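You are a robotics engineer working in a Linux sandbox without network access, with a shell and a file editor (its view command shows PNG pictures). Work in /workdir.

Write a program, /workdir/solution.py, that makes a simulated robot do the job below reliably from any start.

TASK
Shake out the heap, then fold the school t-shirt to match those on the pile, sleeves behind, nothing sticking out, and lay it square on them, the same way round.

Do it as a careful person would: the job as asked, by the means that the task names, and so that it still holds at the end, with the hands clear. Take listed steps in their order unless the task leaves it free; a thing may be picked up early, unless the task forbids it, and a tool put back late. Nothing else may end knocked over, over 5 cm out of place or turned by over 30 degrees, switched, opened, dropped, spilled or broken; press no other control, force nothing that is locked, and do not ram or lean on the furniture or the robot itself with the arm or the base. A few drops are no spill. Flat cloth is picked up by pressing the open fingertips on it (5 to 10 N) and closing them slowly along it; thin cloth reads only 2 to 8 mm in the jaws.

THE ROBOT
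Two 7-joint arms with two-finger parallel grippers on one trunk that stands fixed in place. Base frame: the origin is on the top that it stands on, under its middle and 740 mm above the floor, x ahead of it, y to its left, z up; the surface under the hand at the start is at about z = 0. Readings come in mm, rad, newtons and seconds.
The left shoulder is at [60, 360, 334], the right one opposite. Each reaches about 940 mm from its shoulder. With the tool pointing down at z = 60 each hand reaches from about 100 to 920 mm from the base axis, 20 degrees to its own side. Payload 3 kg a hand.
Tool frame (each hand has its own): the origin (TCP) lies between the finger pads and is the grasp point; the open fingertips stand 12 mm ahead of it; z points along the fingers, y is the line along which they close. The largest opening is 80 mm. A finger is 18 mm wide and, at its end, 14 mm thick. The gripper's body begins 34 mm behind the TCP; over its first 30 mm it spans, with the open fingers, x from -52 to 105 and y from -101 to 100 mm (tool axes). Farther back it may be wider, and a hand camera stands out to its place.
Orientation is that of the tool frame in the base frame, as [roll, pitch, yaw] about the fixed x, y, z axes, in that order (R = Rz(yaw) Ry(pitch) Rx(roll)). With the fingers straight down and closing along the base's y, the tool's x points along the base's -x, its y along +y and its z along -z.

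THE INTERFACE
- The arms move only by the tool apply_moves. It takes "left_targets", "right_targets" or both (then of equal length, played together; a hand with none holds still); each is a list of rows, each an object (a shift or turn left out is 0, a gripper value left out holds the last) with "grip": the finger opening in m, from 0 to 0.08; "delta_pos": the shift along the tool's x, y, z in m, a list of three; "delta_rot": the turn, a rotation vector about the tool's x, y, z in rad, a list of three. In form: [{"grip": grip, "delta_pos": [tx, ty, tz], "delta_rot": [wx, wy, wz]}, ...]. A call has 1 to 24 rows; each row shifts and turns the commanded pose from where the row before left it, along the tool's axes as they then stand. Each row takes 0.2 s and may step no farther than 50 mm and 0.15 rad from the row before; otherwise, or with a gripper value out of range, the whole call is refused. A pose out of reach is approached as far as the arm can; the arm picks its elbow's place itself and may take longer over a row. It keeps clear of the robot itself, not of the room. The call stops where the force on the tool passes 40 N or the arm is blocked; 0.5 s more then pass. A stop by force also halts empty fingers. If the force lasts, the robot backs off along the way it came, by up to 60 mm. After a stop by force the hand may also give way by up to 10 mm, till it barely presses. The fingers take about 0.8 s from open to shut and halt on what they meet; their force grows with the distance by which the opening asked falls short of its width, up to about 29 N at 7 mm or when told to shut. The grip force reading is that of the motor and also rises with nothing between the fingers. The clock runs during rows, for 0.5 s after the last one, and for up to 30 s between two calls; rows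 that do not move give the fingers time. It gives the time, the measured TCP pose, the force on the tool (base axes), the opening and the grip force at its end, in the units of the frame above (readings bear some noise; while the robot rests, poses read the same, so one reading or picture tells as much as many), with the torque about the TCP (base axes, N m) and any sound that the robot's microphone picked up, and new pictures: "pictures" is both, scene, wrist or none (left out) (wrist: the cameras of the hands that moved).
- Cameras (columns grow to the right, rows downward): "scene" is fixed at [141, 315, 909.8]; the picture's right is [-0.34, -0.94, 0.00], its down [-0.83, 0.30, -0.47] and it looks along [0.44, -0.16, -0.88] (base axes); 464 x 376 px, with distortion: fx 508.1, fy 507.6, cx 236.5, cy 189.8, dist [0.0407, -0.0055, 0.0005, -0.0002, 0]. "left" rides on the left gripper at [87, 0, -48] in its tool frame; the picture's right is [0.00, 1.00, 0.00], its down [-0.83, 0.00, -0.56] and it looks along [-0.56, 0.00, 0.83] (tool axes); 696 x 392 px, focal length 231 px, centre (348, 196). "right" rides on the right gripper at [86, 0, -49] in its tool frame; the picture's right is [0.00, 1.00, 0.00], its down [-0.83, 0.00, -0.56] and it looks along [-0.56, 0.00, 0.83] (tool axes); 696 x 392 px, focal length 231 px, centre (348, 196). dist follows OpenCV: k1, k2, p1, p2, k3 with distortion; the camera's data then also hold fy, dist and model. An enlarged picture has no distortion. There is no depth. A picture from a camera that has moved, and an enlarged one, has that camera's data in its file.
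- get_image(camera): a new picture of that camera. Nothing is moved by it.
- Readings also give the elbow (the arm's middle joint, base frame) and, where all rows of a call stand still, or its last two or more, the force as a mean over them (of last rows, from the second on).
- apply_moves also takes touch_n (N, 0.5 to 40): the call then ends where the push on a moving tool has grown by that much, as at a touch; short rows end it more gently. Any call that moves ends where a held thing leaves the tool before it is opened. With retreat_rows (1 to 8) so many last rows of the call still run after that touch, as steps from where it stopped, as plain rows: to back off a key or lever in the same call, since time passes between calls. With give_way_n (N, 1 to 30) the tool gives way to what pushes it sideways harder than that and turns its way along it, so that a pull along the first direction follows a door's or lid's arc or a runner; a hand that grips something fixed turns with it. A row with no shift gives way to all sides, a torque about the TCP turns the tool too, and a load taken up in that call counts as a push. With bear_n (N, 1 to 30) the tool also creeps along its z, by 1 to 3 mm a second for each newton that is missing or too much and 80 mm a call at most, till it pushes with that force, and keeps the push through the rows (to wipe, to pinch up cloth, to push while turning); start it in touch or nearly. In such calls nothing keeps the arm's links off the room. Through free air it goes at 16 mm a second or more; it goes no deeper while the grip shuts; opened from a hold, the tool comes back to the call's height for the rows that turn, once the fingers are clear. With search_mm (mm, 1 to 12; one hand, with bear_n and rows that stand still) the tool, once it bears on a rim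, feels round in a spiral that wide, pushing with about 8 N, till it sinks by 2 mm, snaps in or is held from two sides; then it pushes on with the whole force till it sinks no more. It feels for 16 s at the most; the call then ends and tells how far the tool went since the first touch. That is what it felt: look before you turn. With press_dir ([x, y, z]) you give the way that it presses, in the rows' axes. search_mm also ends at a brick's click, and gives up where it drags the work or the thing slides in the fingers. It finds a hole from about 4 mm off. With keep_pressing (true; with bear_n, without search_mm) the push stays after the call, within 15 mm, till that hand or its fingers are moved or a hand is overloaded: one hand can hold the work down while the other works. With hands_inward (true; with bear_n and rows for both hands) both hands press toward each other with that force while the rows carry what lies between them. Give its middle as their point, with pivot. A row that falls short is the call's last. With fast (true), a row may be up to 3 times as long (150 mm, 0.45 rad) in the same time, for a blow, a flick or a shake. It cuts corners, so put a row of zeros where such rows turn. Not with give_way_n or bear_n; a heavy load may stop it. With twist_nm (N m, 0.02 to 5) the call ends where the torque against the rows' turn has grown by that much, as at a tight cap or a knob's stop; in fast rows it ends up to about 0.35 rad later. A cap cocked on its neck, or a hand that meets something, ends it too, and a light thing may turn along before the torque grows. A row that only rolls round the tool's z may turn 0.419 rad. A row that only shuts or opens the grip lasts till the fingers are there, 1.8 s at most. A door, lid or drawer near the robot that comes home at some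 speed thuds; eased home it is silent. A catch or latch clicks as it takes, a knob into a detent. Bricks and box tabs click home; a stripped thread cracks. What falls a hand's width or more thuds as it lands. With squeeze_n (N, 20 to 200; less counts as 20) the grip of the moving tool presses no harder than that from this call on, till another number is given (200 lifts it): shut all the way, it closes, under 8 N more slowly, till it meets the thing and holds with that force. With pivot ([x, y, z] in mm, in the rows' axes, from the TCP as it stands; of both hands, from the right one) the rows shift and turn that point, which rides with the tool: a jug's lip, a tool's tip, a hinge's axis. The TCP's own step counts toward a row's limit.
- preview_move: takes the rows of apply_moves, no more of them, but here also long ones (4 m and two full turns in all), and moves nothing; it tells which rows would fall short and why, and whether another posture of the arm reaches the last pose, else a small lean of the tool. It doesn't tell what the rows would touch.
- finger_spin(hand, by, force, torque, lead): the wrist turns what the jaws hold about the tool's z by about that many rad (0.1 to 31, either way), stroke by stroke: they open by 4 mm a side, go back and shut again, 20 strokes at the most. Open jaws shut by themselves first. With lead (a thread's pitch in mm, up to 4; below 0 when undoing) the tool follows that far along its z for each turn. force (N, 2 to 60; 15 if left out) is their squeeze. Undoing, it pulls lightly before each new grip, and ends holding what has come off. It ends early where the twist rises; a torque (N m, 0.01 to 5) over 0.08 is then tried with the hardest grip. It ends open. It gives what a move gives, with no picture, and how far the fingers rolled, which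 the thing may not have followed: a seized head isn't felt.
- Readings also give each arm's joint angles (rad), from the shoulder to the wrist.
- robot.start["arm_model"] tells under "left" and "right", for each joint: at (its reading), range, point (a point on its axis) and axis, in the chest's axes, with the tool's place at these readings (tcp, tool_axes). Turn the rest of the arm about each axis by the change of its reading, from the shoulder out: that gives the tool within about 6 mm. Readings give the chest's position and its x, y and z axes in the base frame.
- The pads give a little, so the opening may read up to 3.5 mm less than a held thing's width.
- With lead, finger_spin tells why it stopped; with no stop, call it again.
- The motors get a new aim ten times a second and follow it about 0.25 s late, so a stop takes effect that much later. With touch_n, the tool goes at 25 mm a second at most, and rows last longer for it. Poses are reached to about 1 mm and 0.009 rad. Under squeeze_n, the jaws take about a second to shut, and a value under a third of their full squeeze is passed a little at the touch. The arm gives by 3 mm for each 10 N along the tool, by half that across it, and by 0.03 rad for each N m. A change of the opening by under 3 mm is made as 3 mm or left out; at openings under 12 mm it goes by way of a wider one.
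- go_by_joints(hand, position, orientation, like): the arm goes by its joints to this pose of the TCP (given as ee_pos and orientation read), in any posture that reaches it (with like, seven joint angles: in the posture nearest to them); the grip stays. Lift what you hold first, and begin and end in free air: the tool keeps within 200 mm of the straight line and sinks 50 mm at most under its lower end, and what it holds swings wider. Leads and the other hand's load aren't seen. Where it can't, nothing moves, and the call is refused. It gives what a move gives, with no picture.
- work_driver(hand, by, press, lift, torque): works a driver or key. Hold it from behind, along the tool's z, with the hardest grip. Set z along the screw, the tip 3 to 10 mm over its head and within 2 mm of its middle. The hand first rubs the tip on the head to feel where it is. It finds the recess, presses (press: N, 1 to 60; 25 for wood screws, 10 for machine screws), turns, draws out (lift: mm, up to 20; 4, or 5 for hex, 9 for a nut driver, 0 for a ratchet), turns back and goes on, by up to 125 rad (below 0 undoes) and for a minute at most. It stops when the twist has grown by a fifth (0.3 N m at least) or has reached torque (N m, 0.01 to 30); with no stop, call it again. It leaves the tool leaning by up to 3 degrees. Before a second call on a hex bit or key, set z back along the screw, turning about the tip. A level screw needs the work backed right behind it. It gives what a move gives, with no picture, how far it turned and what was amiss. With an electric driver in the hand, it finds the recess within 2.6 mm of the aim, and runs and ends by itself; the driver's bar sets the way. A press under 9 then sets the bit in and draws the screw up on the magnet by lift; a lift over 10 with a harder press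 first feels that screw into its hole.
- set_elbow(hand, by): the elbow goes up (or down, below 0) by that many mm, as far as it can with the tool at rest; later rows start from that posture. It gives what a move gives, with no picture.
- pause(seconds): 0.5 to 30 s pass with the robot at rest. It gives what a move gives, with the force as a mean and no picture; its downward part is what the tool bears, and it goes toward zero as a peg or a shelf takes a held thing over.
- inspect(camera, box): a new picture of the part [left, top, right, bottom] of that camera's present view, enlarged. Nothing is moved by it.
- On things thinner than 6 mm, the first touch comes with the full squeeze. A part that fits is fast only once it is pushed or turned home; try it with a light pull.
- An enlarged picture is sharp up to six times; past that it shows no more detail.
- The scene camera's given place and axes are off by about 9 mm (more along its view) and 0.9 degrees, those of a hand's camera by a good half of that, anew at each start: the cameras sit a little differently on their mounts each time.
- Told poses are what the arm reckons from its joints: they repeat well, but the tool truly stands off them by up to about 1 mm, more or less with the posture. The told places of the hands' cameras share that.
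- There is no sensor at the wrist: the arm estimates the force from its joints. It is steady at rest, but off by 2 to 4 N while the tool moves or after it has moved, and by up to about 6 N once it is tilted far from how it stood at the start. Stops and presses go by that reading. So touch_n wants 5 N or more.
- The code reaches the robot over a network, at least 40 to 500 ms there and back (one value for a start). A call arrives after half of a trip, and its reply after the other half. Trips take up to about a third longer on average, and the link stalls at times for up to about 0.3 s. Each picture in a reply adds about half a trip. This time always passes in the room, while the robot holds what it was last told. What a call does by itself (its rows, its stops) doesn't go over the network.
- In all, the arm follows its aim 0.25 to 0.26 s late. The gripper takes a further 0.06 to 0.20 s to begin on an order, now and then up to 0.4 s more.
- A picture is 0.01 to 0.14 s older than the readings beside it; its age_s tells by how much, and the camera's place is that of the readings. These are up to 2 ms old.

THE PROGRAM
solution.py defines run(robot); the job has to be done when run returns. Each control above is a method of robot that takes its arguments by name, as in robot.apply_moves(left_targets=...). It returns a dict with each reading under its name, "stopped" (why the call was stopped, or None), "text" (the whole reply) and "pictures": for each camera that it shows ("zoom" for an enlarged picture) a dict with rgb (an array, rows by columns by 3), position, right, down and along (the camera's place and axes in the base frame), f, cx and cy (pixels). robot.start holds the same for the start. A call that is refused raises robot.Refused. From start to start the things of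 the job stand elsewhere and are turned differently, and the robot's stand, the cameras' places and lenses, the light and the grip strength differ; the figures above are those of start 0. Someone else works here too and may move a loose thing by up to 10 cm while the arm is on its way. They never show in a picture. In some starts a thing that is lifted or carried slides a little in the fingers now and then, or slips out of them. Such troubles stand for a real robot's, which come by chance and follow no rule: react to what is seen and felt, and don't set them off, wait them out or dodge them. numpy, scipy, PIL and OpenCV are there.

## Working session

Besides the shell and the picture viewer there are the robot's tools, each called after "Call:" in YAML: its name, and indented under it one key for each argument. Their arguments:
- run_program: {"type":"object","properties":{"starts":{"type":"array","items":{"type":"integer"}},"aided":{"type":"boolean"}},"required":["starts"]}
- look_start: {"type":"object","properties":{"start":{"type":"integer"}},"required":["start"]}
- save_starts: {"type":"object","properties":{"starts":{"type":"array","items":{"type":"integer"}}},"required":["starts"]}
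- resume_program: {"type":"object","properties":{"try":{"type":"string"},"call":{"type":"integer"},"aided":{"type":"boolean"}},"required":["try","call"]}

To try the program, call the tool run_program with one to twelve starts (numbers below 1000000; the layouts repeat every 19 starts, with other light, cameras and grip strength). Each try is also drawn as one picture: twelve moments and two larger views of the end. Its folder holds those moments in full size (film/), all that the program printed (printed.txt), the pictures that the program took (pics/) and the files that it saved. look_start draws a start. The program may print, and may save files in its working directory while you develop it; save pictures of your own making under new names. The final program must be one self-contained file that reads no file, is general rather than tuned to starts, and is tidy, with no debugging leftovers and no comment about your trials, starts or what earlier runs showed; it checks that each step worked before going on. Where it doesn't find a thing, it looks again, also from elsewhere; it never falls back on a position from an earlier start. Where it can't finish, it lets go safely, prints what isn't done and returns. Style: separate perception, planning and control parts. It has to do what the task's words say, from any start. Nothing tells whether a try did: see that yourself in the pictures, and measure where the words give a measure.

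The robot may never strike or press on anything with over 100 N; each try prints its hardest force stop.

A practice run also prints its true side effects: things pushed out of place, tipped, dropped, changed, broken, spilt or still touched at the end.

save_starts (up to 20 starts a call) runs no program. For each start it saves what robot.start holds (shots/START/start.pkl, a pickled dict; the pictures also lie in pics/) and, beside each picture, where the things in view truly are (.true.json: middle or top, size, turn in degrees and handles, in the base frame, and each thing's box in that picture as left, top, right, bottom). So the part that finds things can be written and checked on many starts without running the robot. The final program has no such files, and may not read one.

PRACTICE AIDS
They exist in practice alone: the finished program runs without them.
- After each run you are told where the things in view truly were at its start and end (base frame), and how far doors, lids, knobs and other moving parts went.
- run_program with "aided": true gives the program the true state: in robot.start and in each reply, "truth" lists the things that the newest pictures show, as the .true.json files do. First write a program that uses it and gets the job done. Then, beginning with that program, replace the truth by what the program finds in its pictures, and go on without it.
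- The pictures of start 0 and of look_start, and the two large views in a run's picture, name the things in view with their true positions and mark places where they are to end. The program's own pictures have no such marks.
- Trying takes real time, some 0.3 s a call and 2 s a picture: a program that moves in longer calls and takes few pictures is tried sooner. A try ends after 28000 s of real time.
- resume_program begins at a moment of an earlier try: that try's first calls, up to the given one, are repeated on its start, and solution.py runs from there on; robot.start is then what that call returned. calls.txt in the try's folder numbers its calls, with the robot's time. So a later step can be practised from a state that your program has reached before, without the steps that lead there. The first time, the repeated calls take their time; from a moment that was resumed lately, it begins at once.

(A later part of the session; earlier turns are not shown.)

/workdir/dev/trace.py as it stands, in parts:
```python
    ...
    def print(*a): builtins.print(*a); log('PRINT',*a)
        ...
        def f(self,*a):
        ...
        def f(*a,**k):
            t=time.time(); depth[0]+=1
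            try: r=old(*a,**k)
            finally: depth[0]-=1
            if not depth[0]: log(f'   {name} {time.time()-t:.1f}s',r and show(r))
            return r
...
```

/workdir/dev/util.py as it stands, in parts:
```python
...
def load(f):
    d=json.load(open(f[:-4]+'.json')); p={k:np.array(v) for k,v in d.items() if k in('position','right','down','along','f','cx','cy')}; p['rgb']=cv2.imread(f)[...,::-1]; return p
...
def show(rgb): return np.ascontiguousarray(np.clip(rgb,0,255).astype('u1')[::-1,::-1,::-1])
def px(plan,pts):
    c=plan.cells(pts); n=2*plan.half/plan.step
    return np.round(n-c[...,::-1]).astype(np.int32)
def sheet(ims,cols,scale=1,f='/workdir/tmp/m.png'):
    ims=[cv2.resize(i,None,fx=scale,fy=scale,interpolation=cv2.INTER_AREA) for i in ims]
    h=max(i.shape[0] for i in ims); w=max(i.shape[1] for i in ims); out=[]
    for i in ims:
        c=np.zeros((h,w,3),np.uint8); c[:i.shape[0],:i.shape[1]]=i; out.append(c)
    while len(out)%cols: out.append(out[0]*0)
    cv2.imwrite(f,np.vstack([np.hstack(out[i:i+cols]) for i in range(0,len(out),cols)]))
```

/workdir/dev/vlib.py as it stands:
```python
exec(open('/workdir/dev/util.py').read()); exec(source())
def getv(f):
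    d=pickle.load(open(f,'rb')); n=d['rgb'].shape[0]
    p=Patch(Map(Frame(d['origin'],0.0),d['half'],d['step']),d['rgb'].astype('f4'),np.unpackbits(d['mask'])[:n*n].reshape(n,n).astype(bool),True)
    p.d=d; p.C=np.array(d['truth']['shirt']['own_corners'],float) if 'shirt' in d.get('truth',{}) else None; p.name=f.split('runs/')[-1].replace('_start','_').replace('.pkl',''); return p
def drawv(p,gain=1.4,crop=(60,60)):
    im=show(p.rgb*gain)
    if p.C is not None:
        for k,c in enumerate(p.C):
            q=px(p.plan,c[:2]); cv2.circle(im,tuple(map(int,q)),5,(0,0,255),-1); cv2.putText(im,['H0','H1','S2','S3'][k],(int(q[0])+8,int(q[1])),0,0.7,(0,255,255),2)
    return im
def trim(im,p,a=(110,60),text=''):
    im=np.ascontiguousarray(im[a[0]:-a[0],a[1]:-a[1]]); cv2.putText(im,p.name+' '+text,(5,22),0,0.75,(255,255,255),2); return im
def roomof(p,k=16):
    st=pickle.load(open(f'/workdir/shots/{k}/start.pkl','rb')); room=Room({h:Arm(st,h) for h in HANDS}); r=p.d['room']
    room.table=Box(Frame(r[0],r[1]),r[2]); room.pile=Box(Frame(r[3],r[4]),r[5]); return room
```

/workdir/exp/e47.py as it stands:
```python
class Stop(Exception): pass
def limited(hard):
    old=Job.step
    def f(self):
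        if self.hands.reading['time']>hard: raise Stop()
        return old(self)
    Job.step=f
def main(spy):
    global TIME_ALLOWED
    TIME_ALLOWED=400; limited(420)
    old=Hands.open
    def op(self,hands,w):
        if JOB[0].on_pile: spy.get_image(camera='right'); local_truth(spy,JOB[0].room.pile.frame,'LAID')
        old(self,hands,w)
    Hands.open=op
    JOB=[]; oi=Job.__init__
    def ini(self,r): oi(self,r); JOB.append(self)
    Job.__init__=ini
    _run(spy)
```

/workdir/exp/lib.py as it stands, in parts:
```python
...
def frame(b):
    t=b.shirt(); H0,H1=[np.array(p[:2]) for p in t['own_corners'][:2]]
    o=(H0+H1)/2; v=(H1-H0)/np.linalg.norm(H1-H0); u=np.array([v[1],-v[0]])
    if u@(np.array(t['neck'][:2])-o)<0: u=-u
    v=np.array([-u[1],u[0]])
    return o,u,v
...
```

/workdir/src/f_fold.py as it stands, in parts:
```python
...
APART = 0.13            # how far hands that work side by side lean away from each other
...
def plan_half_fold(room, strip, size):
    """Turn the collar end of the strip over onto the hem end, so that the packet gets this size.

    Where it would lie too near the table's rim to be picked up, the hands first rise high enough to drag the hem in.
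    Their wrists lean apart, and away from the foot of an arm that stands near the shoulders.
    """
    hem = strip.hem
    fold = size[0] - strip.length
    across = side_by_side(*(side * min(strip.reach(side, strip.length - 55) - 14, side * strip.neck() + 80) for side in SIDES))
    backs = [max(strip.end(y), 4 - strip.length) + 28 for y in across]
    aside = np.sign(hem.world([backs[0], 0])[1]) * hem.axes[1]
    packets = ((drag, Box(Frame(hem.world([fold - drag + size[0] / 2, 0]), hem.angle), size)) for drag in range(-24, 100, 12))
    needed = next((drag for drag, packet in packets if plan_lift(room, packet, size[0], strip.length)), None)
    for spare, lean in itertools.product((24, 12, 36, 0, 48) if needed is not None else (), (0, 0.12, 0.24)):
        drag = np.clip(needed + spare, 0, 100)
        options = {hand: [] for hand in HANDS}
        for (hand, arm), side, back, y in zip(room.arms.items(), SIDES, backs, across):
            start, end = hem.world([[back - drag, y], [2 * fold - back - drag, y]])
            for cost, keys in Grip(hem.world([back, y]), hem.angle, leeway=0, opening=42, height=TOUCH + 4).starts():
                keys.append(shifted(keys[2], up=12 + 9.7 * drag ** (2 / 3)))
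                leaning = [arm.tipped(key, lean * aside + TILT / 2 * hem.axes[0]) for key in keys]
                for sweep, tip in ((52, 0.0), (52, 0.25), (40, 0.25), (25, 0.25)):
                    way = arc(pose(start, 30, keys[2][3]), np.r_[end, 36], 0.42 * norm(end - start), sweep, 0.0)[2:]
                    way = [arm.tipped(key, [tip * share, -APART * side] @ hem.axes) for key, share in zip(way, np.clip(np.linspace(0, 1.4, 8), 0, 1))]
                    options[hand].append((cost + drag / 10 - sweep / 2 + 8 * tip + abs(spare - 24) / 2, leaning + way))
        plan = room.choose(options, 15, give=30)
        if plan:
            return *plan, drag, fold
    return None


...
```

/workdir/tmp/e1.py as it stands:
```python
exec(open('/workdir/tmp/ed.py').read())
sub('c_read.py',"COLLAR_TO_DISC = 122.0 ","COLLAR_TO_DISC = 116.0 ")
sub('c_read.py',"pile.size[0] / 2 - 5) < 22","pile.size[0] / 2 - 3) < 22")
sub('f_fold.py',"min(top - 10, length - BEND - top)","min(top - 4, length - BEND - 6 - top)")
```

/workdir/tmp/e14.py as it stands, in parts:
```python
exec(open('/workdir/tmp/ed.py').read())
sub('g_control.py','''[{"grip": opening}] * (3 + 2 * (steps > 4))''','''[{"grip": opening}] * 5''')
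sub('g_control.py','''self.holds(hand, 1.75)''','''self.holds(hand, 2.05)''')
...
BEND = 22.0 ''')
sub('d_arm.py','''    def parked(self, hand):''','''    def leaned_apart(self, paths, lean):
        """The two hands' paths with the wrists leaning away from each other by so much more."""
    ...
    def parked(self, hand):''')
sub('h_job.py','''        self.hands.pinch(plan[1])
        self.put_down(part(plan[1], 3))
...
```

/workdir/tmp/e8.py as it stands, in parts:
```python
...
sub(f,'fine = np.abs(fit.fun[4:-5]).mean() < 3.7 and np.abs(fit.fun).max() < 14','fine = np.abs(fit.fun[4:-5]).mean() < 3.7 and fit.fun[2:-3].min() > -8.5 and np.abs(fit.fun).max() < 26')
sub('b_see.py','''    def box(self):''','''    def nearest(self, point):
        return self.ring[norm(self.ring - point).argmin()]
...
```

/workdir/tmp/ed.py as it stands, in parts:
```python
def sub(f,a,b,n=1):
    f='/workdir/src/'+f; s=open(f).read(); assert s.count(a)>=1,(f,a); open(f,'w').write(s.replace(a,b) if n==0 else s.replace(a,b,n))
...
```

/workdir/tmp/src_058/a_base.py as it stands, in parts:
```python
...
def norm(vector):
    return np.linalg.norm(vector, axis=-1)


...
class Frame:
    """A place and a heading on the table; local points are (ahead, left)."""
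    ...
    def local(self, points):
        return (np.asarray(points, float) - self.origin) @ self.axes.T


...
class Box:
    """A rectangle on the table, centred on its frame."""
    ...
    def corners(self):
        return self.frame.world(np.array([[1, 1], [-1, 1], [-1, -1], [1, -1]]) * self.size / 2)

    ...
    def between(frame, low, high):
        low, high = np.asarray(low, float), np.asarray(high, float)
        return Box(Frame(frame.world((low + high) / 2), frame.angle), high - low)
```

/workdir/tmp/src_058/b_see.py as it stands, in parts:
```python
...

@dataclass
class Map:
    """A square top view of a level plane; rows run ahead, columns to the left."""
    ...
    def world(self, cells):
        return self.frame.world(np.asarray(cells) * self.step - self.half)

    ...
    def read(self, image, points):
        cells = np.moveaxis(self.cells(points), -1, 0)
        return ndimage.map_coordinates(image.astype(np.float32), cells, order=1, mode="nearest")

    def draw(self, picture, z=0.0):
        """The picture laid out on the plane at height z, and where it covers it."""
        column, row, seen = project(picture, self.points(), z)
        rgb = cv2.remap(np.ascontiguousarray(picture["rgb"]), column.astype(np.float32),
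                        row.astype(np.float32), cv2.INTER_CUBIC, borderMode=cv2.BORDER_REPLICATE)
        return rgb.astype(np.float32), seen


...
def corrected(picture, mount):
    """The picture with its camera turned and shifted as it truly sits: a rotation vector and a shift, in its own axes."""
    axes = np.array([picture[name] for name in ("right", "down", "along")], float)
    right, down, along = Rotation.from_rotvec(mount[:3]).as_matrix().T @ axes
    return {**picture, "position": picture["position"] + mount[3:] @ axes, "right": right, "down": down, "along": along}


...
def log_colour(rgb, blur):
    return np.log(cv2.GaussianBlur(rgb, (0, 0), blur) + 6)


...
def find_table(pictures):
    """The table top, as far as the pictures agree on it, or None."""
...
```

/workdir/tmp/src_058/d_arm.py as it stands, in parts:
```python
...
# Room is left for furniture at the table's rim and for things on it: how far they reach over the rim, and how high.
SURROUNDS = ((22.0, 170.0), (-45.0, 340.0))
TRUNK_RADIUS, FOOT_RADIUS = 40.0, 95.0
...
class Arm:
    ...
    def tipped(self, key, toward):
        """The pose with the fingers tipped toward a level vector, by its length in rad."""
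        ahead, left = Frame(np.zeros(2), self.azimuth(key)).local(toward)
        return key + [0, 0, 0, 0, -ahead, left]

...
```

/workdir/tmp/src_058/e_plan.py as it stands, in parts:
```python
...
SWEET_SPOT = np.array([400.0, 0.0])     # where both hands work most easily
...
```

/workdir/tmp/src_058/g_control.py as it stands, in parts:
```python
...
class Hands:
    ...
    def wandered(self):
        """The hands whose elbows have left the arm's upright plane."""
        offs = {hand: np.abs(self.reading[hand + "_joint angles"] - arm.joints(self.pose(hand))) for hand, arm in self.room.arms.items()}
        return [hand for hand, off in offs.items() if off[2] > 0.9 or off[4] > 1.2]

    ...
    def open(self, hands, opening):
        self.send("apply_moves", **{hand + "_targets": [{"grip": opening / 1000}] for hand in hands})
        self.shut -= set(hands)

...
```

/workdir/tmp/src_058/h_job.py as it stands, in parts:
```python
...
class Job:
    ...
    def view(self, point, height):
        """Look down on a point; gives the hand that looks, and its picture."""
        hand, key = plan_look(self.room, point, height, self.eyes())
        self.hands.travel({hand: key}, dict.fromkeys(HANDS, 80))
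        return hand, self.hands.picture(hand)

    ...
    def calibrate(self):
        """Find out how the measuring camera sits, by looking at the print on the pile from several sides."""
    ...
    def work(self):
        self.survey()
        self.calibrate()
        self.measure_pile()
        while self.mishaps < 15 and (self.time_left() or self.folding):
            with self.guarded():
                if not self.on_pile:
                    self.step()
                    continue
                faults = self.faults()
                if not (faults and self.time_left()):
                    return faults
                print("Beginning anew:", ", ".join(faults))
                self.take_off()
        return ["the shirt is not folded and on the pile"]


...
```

```bash
cd /workdir; cat dev/util.py; ls runs/058_start116/pics | head -12; cat runs/058_start116/pics/$(ls runs/058_start116/pics | grep json | head -5 | tail -1)
```

```text
import cv2,json,glob,numpy as np,sys,os,pickle,time
np.set_printoptions(precision=1, suppress=True, linewidth=170)
def load(f):
    d=json.load(open(f[:-4]+'.json')); p={k:np.array(v) for k,v in d.items() if k in('position','right','down','along','f','cx','cy')}; p['rgb']=cv2.imread(f)[...,::-1]; return p
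def source(): return ''.join(open(f).read() for f in sorted(glob.glob('/workdir/src/*.py')))
def show(rgb): return np.ascontiguousarray(np.clip(rgb,0,255).astype('u1')[::-1,::-1,::-1])
def px(plan,pts):
    c=plan.cells(pts); n=2*plan.half/plan.step
    return np.round(n-c[...,::-1]).astype(np.int32)
def sheet(ims,cols,scale=1,f='/workdir/tmp/m.png'):
    ims=[cv2.resize(i,None,fx=scale,fy=scale,interpolation=cv2.INTER_AREA) for i in ims]
    h=max(i.shape[0] for i in ims); w=max(i.shape[1] for i in ims); out=[]
    for i in ims:
        c=np.zeros((h,w,3),np.uint8); c[:i.shape[0],:i.shape[1]]=i; out.append(c)
    while len(out)%cols: out.append(out[0]*0)
    cv2.imwrite(f,np.vstack([np.hstack(out[i:i+cols]) for i in range(0,len(out),cols)]))
000_left.json
000_left.png
000_right.json
000_right.png
000_scene.json
000_scene.png
002_left.json
002_left.png
003_right.json
003_right.png
006_left.json
006_left.png
{"position": [349.1, -252.5, 623.6], "right": [-0.3441, 0.939, 0.0012], "down": [0.9343, 0.3423, 0.0997], "along": [0.0932, 0.0354, -0.995], "f": 230.8, "cx": 348.0, "cy": 196.0, "age_s": 0.025}
```

```bash
cd /workdir; cat > tmp/rim.py <<'E'
exec(open('/workdir/dev/vlib.py').read())
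out=[]
for d in sorted(glob.glob('runs/05[0-9]_*')):
    try: v=pickle.load(open(d+'/v01.pkl','rb'))
    except Exception: continue
    k=int(d.split('start')[1]); fs=[f for f in sorted(glob.glob(d+'/pics/*.png')) if not f.split('/')[-1].startswith('000')][:4]
    if len(fs)<4 or 'mounts' not in v or not any(v['mounts']['right']): continue
    def far(b):
        C=b.corners(); F=C[np.argsort(-C[:,0])][:2]; F=F[np.argsort(F[:,1])]; return np.interp(0,F[:,1],F[:,0])-(665 if k%19 in (2,3,4,7,8,12,13,15,17) else 715)
    P=[load(f) for f in fs]; R=[corrected(p,v['mounts']['right']) for p,f in zip(P,fs) if 'right' in f]
    a,b=find_table(P),find_table(R); out.append((far(a),far(b))); print(k,k%19,np.round(out[-1]),b.size,round(b.frame.angle,3),flush=True)
print(np.mean(out,0),np.std(out,0))
E
python tmp/rim.py
```

```text
0 0 [9. 5.] [ 805. 1210.] 0.0
10 10 [0. 0.] [800.  917.2] 0.0
12 12 [  5. -14.] [787.4 649.9] 0.009Traceback (most recent call last):
  File "/workdir/tmp/rim.py", line 11, in <module>
    a,b=find_table(P),find_table(R); out.append((far(a),far(b))); print(k,k%19,np.round(out[-1]),b.size,round(b.frame.angle,3),flush=True)
                                                        ~~~^^^
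  File "/workdir/tmp/rim.py", line 9, in far
    C=b.corners(); F=C[np.argsort(-C[:,0])][:2]; F=F[np.argsort(F[:,1])]; return np.interp(0,F[:,1],F[:,0])-(665 if k%19 in (2,3,4,7,8,12,13,15,17) else 715)
      ^^^^^^^^^
AttributeError: 'NoneType' object has no attribute 'corners'
```

```bash
cd /workdir; cat > tmp/rim2.py <<'E'
exec(open('/workdir/dev/vlib.py').read())
ims=[]
for k in (108,110,116,118,120,122):
    d=f'runs/058_start{k}'; v=pickle.load(open(d+'/v01.pkl','rb'))
    fs=[f for f in sorted(glob.glob(d+'/pics/*right.png'))]
    for f in (fs[2],fs[-1]):
        p=corrected(load(f),v['mounts']['right']); plan=Map(Frame(np.array([500.,0]),0.),450,2); im=show(plan.draw(p,0)[0])
        x=665 if k%19 in (2,3,4,7,8,12,13,15,17) else 715
        for y in range(-400,401,200): cv2.circle(im,tuple(map(int,px(plan,np.array([x,y])))),2,(0,0,255),-1)
        cv2.putText(im,f'{k} {p["position"].round()}',(5,20),0,0.5,(255,255,255),1); ims.append(im)
sheet(ims,4,0.9)
E
python tmp/rim2.py
```

```text
(no output)
```

View /workdir/tmp/m.png

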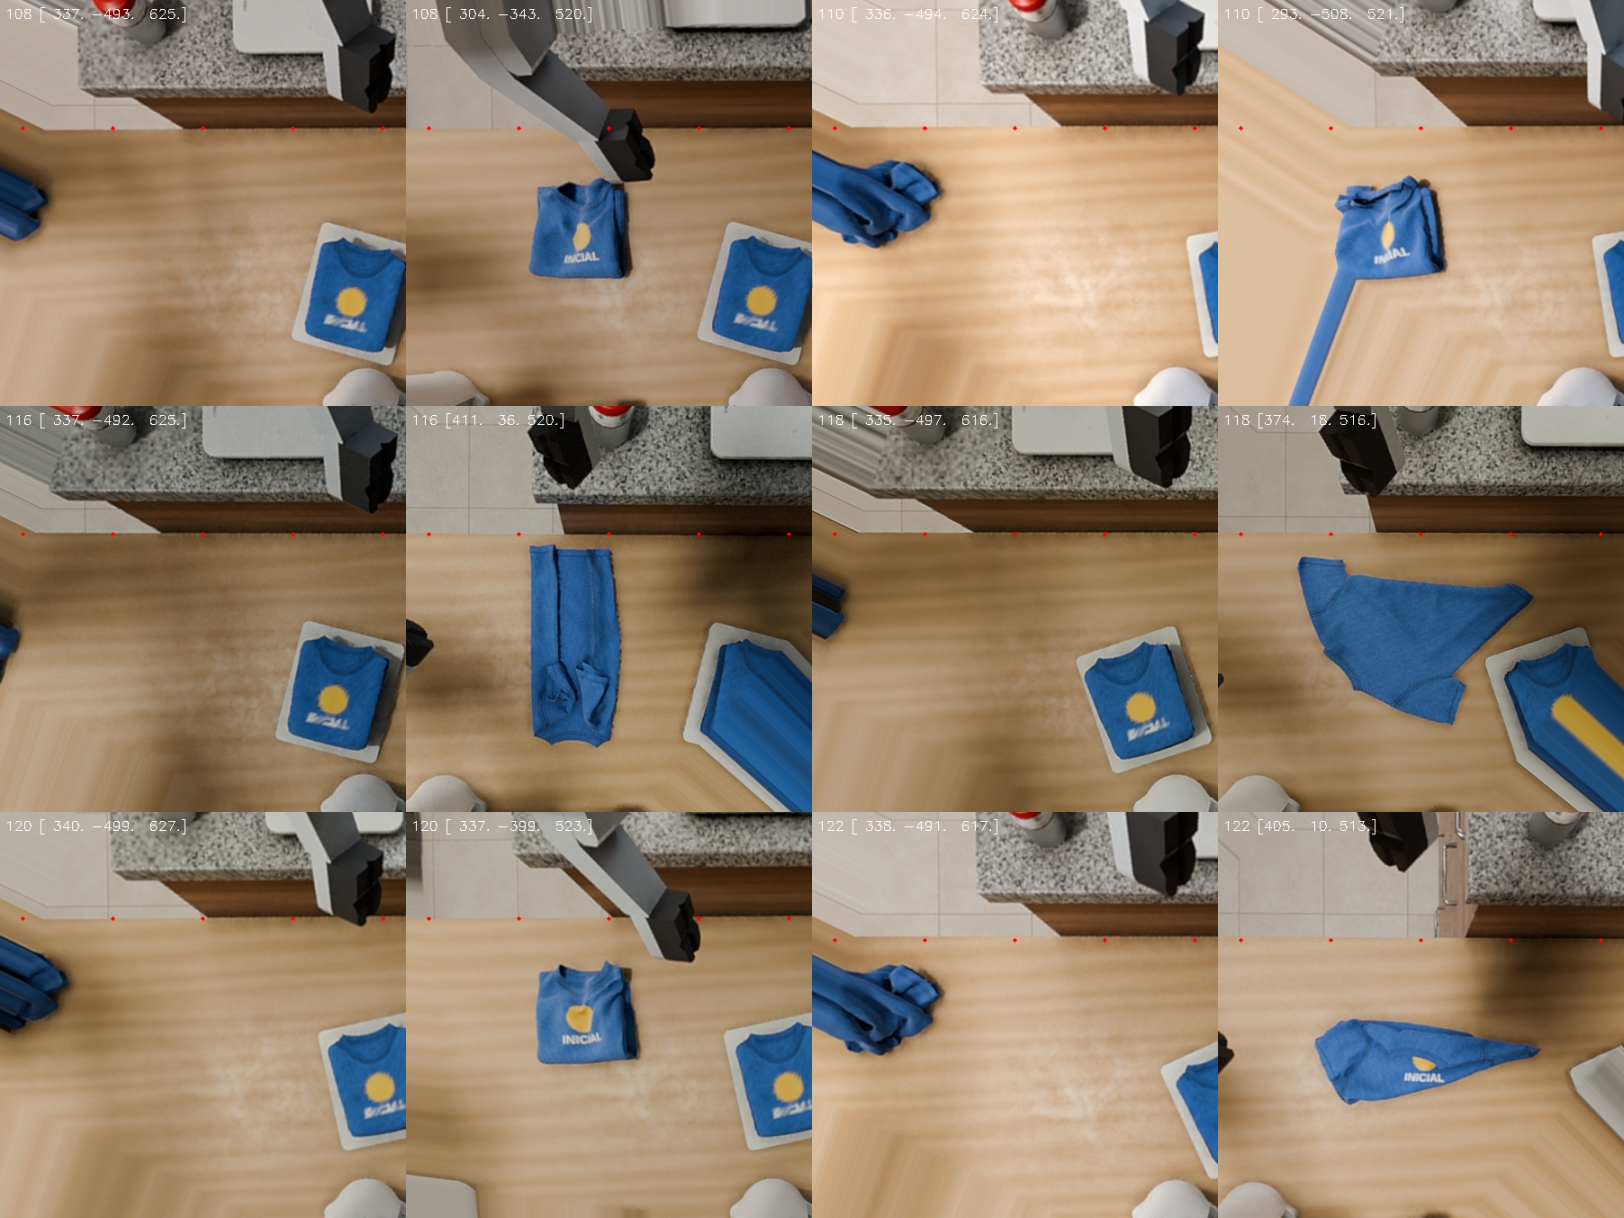

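```bash
cd /workdir; cat > tmp/p1.py <<'E'
exec(open('/workdir/tmp/ed.py').read())
sub('b_see.py','''@dataclass
class Patch:''','''def trim_table(table, picture):
    """The table with its far rim moved onto the sharp edge that a good picture shows there."""
    half = table.size / 2
    rim = Frame(table.frame.world([half[0], table.frame.local([0, 0])[1]]), table.frame.angle)
    colour = log_colour(Map(rim, 200).draw(picture)[0], 1.5)
    steps = np.median(norm(np.gradient(colour, axis=0)), 1)[175:226]
    return Box.between(table.frame, -half, half + [steps.argmax() - 25, 0]) if steps.max() > 0.04 else table


@dataclass
class Patch:''')
sub('h_job.py','''        self.calibrate()
''','''        self.calibrate()
        self.room.table = trim_table(self.room.table, self.view(SWEET_SPOT, 470)[1])
''')
sub('d_arm.py','SURROUNDS = ((22.0, 170.0)','SURROUNDS = ((25.0, 170.0)')
sub('f_fold.py','fold = size[0] - strip.length','fold = size[0] + 13 - strip.length')
sub('f_fold.py','''way = [arm.tipped(key, [tip * share, -APART * side] @ hem.axes) for key, share in zip(way, np.clip(np.linspace(0, 1.4, 8), 0, 1))]''',
'''way = [arm.tipped(key, [tip * share, -APART * side * (1 + share)] @ hem.axes)
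                           for key, share in zip(way, np.clip(np.linspace(0, 1.4, 8), 0, 1))]''')
sub('g_control.py','off[2] > 0.9','off[2] > 0.75')
E
python tmp/p1.py; cat > tmp/rim.py <<'E'
exec(open('/workdir/dev/vlib.py').read())
out=[]
for d in sorted(glob.glob('runs/05[0-9]_*')):
    try: v=pickle.load(open(d+'/v01.pkl','rb'))
    except Exception: continue
    k=int(d.split('start')[1]); fs=[f for f in sorted(glob.glob(d+'/pics/*right.png'))]
    if len(fs)<4 or 'mounts' not in v or not any(v['mounts']['right']): continue
    def far(b):
        C=b.corners(); F=C[np.argsort(-C[:,0])][:2]; F=F[np.argsort(F[:,1])]; return np.interp(0,F[:,1],F[:,0])-(665 if k%19 in (2,3,4,7,8,12,13,15,17) else 715)
    P=[corrected(load(f),v['mounts']['right']) for f in fs]
    P=[p for p in P if abs(p['position'][1])<120 and 480<p['position'][2]<580][:2]
    r=v['room']; a=Box(Frame(r[0],r[1]),r[2]); 
    if P: out.append((far(a),far(trim_table(a,P[0])))); print(k,k%19,np.round([far(a)]+[far(trim_table(a,p)) for p in P]),end=' | ')
print(np.mean(out,0),np.std(out,0))
E
python tmp/rim.py; cat tmp/hf.py; python tmp/hf.py '058_*'
```

```text
0 0 [9. 9. 9.] | 10 10 [0. 2. 2.] | 12 12 [5. 5. 5.] | 14 14 [-10. -10.  10.] | 16 16 [-5.  4.  9.] | 17 17 [-5. -5. -5.] | 2 2 [-7.  1.  1.] | 3 3 [2. 3. 4.] | 4 4 [0. 4. 3.] | 5 5 [0. 4. 4.] | 6 6 [-6. -0. -0.] | 8 8 [ 0.  1. -1.] | 0 0 [10. 10. 10.] | 12 12 [5. 5. 5.] | 14 14 [-10. -10.   8.] | 16 16 [-3. 16. 10.] | 17 17 [-5. -5. -5.] | 18 18 [-1.  2.  7.] | 2 2 [-7.  1.  1.] | 3 3 [5. 2. 3.] | 5 5 [1. 5. 4.] | 6 6 [-5.  0. -1.] | 8 8 [0. 0. 1.] | 9 9 [5. 6. 6.] | 38 0 [ 5. 10.  5.] | 40 2 [-5.  3.  3.] | 41 3 [-5.  2.  2.] | 43 5 [5. 4. 5.] | 44 6 [-5.  3.  3.] | 45 7 [5. 2. 3.] | 46 8 [0. 0. 0.] | 50 12 [5. 2. 2.] | 52 14 [ 1.  1. -2.] | 54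 16 [ 0. 15.  9.] | 55 17 [10.  1.  0.] | 56 18 [-0. -0. -0.] | 57 0 [-3. -3. -3.] | 59 2 [4. 4. 4.] | 60 3 [-4.  1.  1.] | 61 4 [-8. -1. -1.] | 62 5 [6. 3. 3.] | 63 6 [-5.  2.  2.] | 64 7 [10.  4.  4.] | 65 8 [5. 5. 5.] | 69 12 [5. 5. 5.] | 70 13 [9. 2. 2.] | 73 16 [11. 20. 18.] | 74 17 [0. 0. 0.] | 76 0 [2. 2. 2.] | 78 2 [0. 0. 0.] | 79 3 [5. 2. 3.] | 80 4 [1. 5. 5.] | 81 5 [5. 5. 4.] | 82 6 [-5.  4.  4.] | 83 7 [13.  4.  3.] | 84 8 [10. 10. 32.] | 85 9 [0. 2. 1.] | 86 10 [5. 7. 7.] | 88 12 [ 4. -2. -2.] | 93 17 [5. 5. 5.] | 103 8 [0. 0. 0.] | 104 9 [-10.   4.   6.] | 105 10 [-5.  5.  6.] | 107 12 [5. 5. 5.] | 89 13 [4. 8. 8.] | 90 14 [-5. -5.  3.] | 91 15 [12.  6.  6.] | 92 16 [2. 2. 2.] | 94 18 [5. 1. 7.] | 95 0 [-14. -14. -14.] | 97 2 [1. 2. 2.] | 98 3 [5. 2. 2.] | 108 13 [-5.  1.  1.] | 109 14 [0. 3. 2.] | 110 15 [10. 10. 10.] | 111 16 [-5. -1.  4.] | 112 17 [5. 5. 5.] | 113 18 [2. 0. 9.] | 114 0 [ 1. 22.  6.] | 116 2 [13.  1.  2.] | 117 3 [-4. -1. -1.] | 118 4 [7. 6. 6.] | 120 6 [10.  5.  6.] | 122 8 [10. 10. 10.] | [1.3 3. ] [5.9 5.3]
exec(open('/workdir/dev/vlib.py').read())
def strips(pats):
  for pat in pats:
   for d in sorted(glob.glob(f'/workdir/runs/{pat}')):
    vs=[getv(f) for f in sorted(glob.glob(d+'/v*.pkl'))]
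    for i,p in enumerate(vs):
        if p.d['kind']=='look' and p.d['steps'][-3:]==['flat','fold','fold']:
            s=find_shirt(vs[i-2]); s1=Shirt(vs[i-1],s.hem,s.width); s1=realign(vs[i-1],s1,[q for q in SIDES if np.median(s1.edge(q))>128])
            yield p,roomof(p),realign(p,Shirt(p,s1.hem,s.width),[]),vs[i+1] if i+1<len(vs) else None
if __name__=='__main__':
  for p,room,s,nx in strips(sys.argv[1:]):
    r=plan_half_fold(room,s,np.array([223,187.]))
    if not r: print(p.name,None); continue
    print(p.name,'merit',round(r[0]),'drag',r[2],'ang %.2f'%s.hem.angle,*[f"| {h[0]} {s.hem.local(k[2,:2])+[s.length,0]} off {wrap(k[2,3]-s.hem.angle-np.pi/2,0,np.pi):.2f} ls {np.round(k[2,4:],2).tolist()} sw {norm(k[-2,:2]-k[-3,:2]):.0f} {np.round(k[-3,4:],2).tolist()}" for h,k in r[1].items()],'neck %.0f'%s.neck())
058_108/v06 merit 12 drag 84 ang 0.01 | l [51.3 65.9] off 0.00 ls [0.05, 0.16] sw 52 [-0.35, -0.1] | r [ 32.  -68.1] off 0.00 ls [-0.15, -0.06] sw 25 [-0.36, 0.06] neck -15
058_109/v08 merit 18 drag 72 ang 0.04 | l [44.9 67.9] off 0.00 ls [-0.06, 0.09] sw 40 [-0.35, -0.1] | r [ 37.9 -67.5] off 0.00 ls [-0.06, -0.09] sw 25 [-0.35, 0.1] neck -2
058_110/v06 merit 25 drag 84 ang 0.09 | l [57.1 74.4] off 0.00 ls [-0.05, 0.1] sw 52 [-0.35, -0.08] | r [ 40.5 -73.2] off 0.00 ls [-0.06, -0.09] sw 25 [-0.35, 0.09] neck -6
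058_111/v06 merit 30 drag 60 ang 0.07 | l [51.2 69.8] off 0.00 ls [-0.05, 0.1] sw 52 [-0.35, -0.08] | r [ 35.4 -69.5] off 0.00 ls [-0.06, -0.09] sw 25 [-0.34, 0.11] neck -6
058_112/v08 merit 32 drag 72 ang 0.21 | l [47.8 80. ] off 0.00 ls [-0.02, 0.11] sw 52 [-0.17, -0.2] | r [ 43.1 -74.5] off 0.00 ls [-0.07, -0.08] sw 25 [-0.34, 0.13] neck 5
058_113/v08 merit 19 drag 84 ang 0.02 | l [42.6 71. ] off 0.00 ls [-0.06, 0.09] sw 40 [-0.35, -0.1] | r [ 39.7 -69.3] off 0.00 ls [-0.06, -0.09] sw 40 [-0.35, 0.09] neck 3
058_114/v08 merit 23 drag 72 ang -0.03 | l [48.3 72.3] off 0.00 ls [-0.07, 0.09] sw 40 [-0.34, -0.12] | r [ 39.9 -74.6] off 0.00 ls [-0.05, -0.1] sw 40 [-0.35, 0.08] neck -8
058_116/v11 merit 5 drag 100 ang 0.00 | l [48.4 76.3] off 0.00 ls [-0.07, 0.08] sw 40 [-0.33, -0.14] | r [ 38.8 -70.7] off 0.00 ls [-0.05, -0.1] sw 25 [-0.36, 0.05] neck -0
058_117/v08 merit 8 drag 100 ang -0.00 | l [49.1 77.4] off 0.00 ls [0.03, 0.16] sw 40 [-0.34, -0.12] | r [ 36.2 -69.5] off 0.00 ls [-0.15, -0.05] sw 25 [-0.36, 0.05] neck -2
058_118/v06 merit 28 drag 96 ang -0.14 | l [53.6 77.9] off 0.00 ls [-0.08, 0.08] sw 40 [-0.33, -0.14] | r [ 44.8 -81.5] off 0.00 ls [-0.03, -0.11] sw 52 [-0.36, 0.02] neck -2
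058_120/v07 merit 23 drag 60 ang 0.02 | l [47.3 74.4] off 0.00 ls [-0.06, 0.09] sw 52 [-0.34, -0.12] | r [ 40.  -75.6] off 0.00 ls [-0.06, -0.09] sw 40 [-0.35, 0.09] neck -6
058_122/v10 merit 25 drag 72 ang -0.01 | l [44.4 75.7] off 0.00 ls [-0.05, 0.1] sw 40 [-0.35, -0.09] | r [ 49.7 -75.2] off 0.00 ls [-0.05, -0.1] sw 52 [-0.35, 0.08] neck -4
```

```bash
cd /workdir; cp -r src tmp/src_new; cp tmp/src_058/* src/; python tmp/hf.py '058_*' | cut -c1-220; cp tmp/src_new/* src/; rm -rf tmp/src_new
```

```text
058_108/v06 merit 27 drag 72 ang 0.01 | l [51.3 65.9] off 0.00 ls [0.05, 0.16] sw 52 [-0.07, -0.11] | r [ 32.  -68.1] off 0.00 ls [-0.15, -0.06] sw 52 [-0.28, -0.05] neck -15
058_109/v08 merit 38 drag 60 ang 0.04 | l [44.9 67.9] off 0.00 ls [-0.06, 0.09] sw 52 [-0.28, 0.01] | r [ 37.9 -67.5] off 0.00 ls [-0.06, -0.09] sw 40 [-0.28, -0.02] neck -2
058_110/v06 merit 37 drag 72 ang 0.09 | l [57.1 74.4] off 0.00 ls [-0.05, 0.1] sw 52 [-0.07, -0.11] | r [ 40.5 -73.2] off 0.00 ls [-0.06, -0.09] sw 40 [-0.28, -0.02] neck -6
058_111/v06 merit 41 drag 48 ang 0.07 | l [51.2 69.8] off 0.00 ls [-0.05, 0.1] sw 52 [-0.28, 0.03] | r [ 35.4 -69.5] off 0.00 ls [-0.06, -0.09] sw 40 [-0.28, -0.01] neck -6
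058_112/v08 merit 43 drag 60 ang 0.21 | l [47.8 80. ] off 0.00 ls [-0.02, 0.11] sw 52 [-0.09, -0.1] | r [ 43.1 -74.5] off 0.00 ls [-0.07, -0.08] sw 52 [-0.28, 0.01] neck 5
058_113/v08 merit 29 drag 60 ang 0.02 | l [42.6 71. ] off 0.00 ls [-0.06, 0.09] sw 52 [-0.28, 0.01] | r [ 39.7 -69.3] off 0.00 ls [-0.06, -0.09] sw 52 [-0.28, -0.02] neck 3
058_114/v08 merit 42 drag 60 ang -0.03 | l [48.3 72.3] off 0.00 ls [-0.07, 0.09] sw 52 [-0.28, -0.0] | r [ 39.9 -74.6] off 0.00 ls [-0.05, -0.1] sw 52 [-0.28, -0.04] neck -8
058_116/v11 merit 26 drag 96 ang 0.00 | l [48.4 76.3] off 0.00 ls [-0.07, 0.08] sw 52 [-0.06, -0.12] | r [ 38.8 -70.7] off 0.00 ls [-0.05, -0.1] sw 52 [-0.28, -0.06] neck -0
058_117/v08 merit 24 drag 84 ang -0.00 | l [49.1 77.4] off 0.00 ls [0.03, 0.16] sw 52 [-0.28, -0.0] | r [ 36.2 -69.5] off 0.00 ls [-0.15, -0.05] sw 40 [-0.28, -0.05] neck -2
058_118/v06 merit 38 drag 84 ang -0.14 | l [53.6 77.9] off 0.00 ls [-0.08, 0.08] sw 52 [-0.28, -0.02] | r [ 44.8 -81.5] off 0.00 ls [-0.03, -0.11] sw 52 [-0.09, 0.09] neck -2
058_120/v07 merit 40 drag 48 ang 0.02 | l [47.3 74.4] off 0.00 ls [-0.06, 0.09] sw 52 [-0.28, 0.0] | r [ 40.  -75.6] off 0.00 ls [-0.06, -0.09] sw 40 [-0.28, -0.02] neck -6
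058_122/v10 merit 43 drag 60 ang -0.01 | l [44.4 75.7] off 0.00 ls [-0.05, 0.1] sw 52 [-0.28, 0.02] | r [ 49.7 -75.2] off 0.00 ls [-0.05, -0.1] sw 52 [-0.28, -0.03] neck -4
```

```bash
cd /workdir; cat > tmp/p2.py <<'E'
exec(open('/workdir/tmp/ed.py').read())
sub('b_see.py','''    """The table with its far rim moved onto the sharp edge that a good picture shows there."""
    half = table.size / 2
    rim = Frame(table.frame.world([half[0], table.frame.local([0, 0])[1]]), table.frame.angle)
    colour = log_colour(Map(rim, 200).draw(picture)[0], 1.5)
    steps = np.median(norm(np.gradient(colour, axis=0)), 1)[175:226]
    return Box.between(table.frame, -half, half + [steps.argmax() - 25, 0]) if steps.max() > 0.04 else table
''','''    """The table with its far rim moved to where a good picture shows the darker furniture behind it begin."""
    half = table.size / 2
    rim = Frame(table.frame.world([half[0], table.frame.local([0, 0])[1]]), table.frame.angle)
    grey = log_colour(Map(rim, 350).draw(picture)[0], 1.5).mean(-1)
    darkening = np.percentile(grey[327:363] - grey[333:369], 75, 1)
    return Box.between(table.frame, -half, half + [darkening.argmax() - 20, 0]) if darkening.max() > 0.15 else table
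''')
sub('f_fold.py','(24, 12, 36, 0, 48) if','(36, 24, 48, 12, 0) if')
sub('f_fold.py','np.clip(needed + spare, 0, 100)','np.clip(needed + spare, 0, 115)')
sub('f_fold.py','abs(spare - 24) / 2','abs(spare - 36) / 2')
E
python tmp/p2.py; python tmp/rim.py; python tmp/hf.py '058_*' | cut -c1-220
```

```text
0 0 [9. 3. 3.] | 10 10 [0. 2. 2.] | 12 12 [5. 4. 3.] | 14 14 [-10.   4.   4.] | 16 16 [-5.  3.  2.] | 17 17 [-5.  4.  4.] | 2 2 [-7.  1.  2.] | 3 3 [2. 2. 3.] | 4 4 [0. 3. 3.] | 5 5 [0. 4. 3.] | 6 6 [-6. -0. -0.] | 8 8 [ 0.  0. -1.] | 0 0 [10.  1.  1.] | 12 12 [5. 3. 4.] | 14 14 [-10.   4.   4.] | 16 16 [-3.  4.  4.] | 17 17 [-5.  3.  4.] | 18 18 [-1.  1.  0.] | 2 2 [-7.  3.  3.] | 3 3 [5. 2. 3.] | 5 5 [1. 6. 5.] | 6 6 [-5. -1. -2.] | 8 8 [0. 0. 1.] | 9 9 [5. 6. 6.] | 38 0 [5. 1. 1.] | 40 2 [-5.  2.  2.] | 41 3 [-5.  1.  1.] | 43 5 [5. 4. 6.] | 44 6 [-5.  2.  2.] | 45 7 [5. 1. 2.] | 46 8 [ 0. -1. -2.] | 50 12 [5. 2. 2.] | 52 14 [ 1. -1. -1.] | 54 16 [0. 2. 2.] | 55 17 [10.  0.  1.] | 56 18 [-0. -0.  1.] | 57 0 [-3.  3.  3.] | 59 2 [4. 3. 4.] | 60 3 [-4.  1.  1.] | 61 4 [-8. -1.  0.] | 62 5 [6. 3. 3.] | 63 6 [-5.  1.  2.] | 64 7 [10.  3.  3.] | 65 8 [5. 4. 5.] | 69 12 [5. 4. 3.] | 70 13 [9. 2. 1.] | 73 16 [11. 10. 11.] | 74 17 [0. 3. 3.] | 76 0 [2. 6. 6.] | 78 2 [0. 0. 0.] | 79 3 [5. 1. 2.] | 80 4 [1. 3. 3.] | 81 5 [5. 5. 4.] | 82 6 [-5.  4.  4.] | 83 7 [13.  3.  3.] | 84 8 [10.  3.  3.] | 85 9 [0. 1. 1.] | 86 10 [5. 6. 8.] | 88 12 [ 4. -1.  0.] | 93 17 [5. 7. 6.] | 103 8 [0. 1. 4.] | 104 9 [-10.   4.   5.] | 105 10 [-5.  4.  5.] | 107 12 [5. 5. 7.] | 89 13 [4. 7. 8.] | 90 14 [-5.  2.  1.] | 91 15 [12.  2.  3.] | 92 16 [2. 6. 6.] | 94 18 [5. 0. 1.] | 95 0 [-14.   1.   1.] | 97 2 [1. 3. 2.] | 98 3 [5. 1. 1.] | 108 13 [-5.  1.  1.] | 109 14 [0. 2. 2.] | 110 15 [10.  5.  5.]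 | 111 16 [-5. -2. -2.] | 112 17 [5. 4. 4.] | 113 18 [ 2. -3. -2.] | 114 0 [1. 2. 2.] | 116 2 [13.  1.  3.] | 117 3 [-4. -2. -1.] | 118 4 [7. 5. 5.] | 120 6 [10.  5.  5.] | 122 8 [10.  6.  6.] | [1.3 2.5] [5.9 2.3]
058_108/v06 merit 18 drag 96 ang 0.01 | l [51.3 65.9] off 0.00 ls [0.05, 0.16] sw 52 [-0.35, -0.1] | r [ 32.  -68.1] off 0.00 ls [-0.15, -0.06] sw 40 [-0.36, 0.05] neck -15
058_109/v08 merit 27 drag 84 ang 0.04 | l [44.9 67.9] off 0.00 ls [-0.06, 0.09] sw 52 [-0.35, -0.1] | r [ 37.9 -67.5] off 0.00 ls [-0.06, -0.09] sw 40 [-0.35, 0.09] neck -2
058_110/v06 merit 29 drag 96 ang 0.09 | l [57.1 74.4] off 0.00 ls [-0.05, 0.1] sw 52 [-0.14, -0.22] | r [ 40.5 -73.2] off 0.00 ls [-0.06, -0.09] sw 40 [-0.35, 0.09] neck -6
058_111/v06 merit 32 drag 72 ang 0.07 | l [51.2 69.8] off 0.00 ls [-0.05, 0.1] sw 52 [-0.35, -0.07] | r [ 35.4 -69.5] off 0.00 ls [-0.06, -0.09] sw 40 [-0.34, 0.11] neck -6
058_112/v08 merit 37 drag 84 ang 0.21 | l [47.8 80. ] off 0.00 ls [-0.02, 0.11] sw 52 [-0.17, -0.19] | r [ 43.1 -74.5] off 0.00 ls [-0.07, -0.08] sw 40 [-0.34, 0.13] neck 5
058_113/v08 merit 29 drag 96 ang 0.02 | l [42.6 71. ] off 0.00 ls [-0.06, 0.09] sw 52 [-0.35, -0.1] | r [ 39.7 -69.3] off 0.00 ls [-0.06, -0.09] sw 52 [-0.35, 0.09] neck 3
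058_114/v08 merit 32 drag 84 ang -0.03 | l [48.3 72.3] off 0.00 ls [-0.07, 0.09] sw 52 [-0.34, -0.12] | r [ 39.9 -74.6] off 0.00 ls [-0.05, -0.1] sw 52 [-0.35, 0.07] neck -8
058_116/v11 merit 17 drag 115 ang 0.00 | l [48.4 76.3] off 0.00 ls [-0.07, 0.08] sw 52 [-0.34, -0.13] | r [ 38.8 -70.7] off 0.00 ls [-0.05, -0.1] sw 52 [-0.36, 0.05] neck -0
058_117/v08 merit 19 drag 115 ang -0.00 | l [49.1 77.4] off 0.00 ls [0.03, 0.16] sw 52 [-0.34, -0.12] | r [ 36.2 -69.5] off 0.00 ls [-0.15, -0.05] sw 40 [-0.36, 0.05] neck -2
058_118/v06 merit 33 drag 108 ang -0.14 | l [53.6 77.9] off 0.00 ls [-0.08, 0.08] sw 52 [-0.33, -0.14] | r [ 44.8 -81.5] off 0.00 ls [-0.03, -0.11] sw 52 [-0.18, 0.19] neck -2
058_120/v07 merit 33 drag 72 ang 0.02 | l [47.3 74.4] off 0.00 ls [-0.06, 0.09] sw 52 [-0.34, -0.11] | r [ 40.  -75.6] off 0.00 ls [-0.06, -0.09] sw 40 [-0.35, 0.09] neck -6
058_122/v10 merit 34 drag 84 ang -0.01 | l [44.4 75.7] off 0.00 ls [-0.05, 0.1] sw 40 [-0.35, -0.09] | r [ 49.7 -75.2] off 0.00 ls [-0.05, -0.1] sw 52 [-0.35, 0.08] neck -4
```

```bash
cd /workdir; sed -i 's/darkening.argmax() - 20, 0/darkening.argmax() - 22, 0/' src/b_see.py; rm -rf tmp/var[0-9]*; ./mk.sh dev/hooks.py dev/trace.py exp/e47.py; cp -r src tmp/src_059; python -c "import ast;ast.parse(open('solution.py').read())"
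```

```text
(no output)
```

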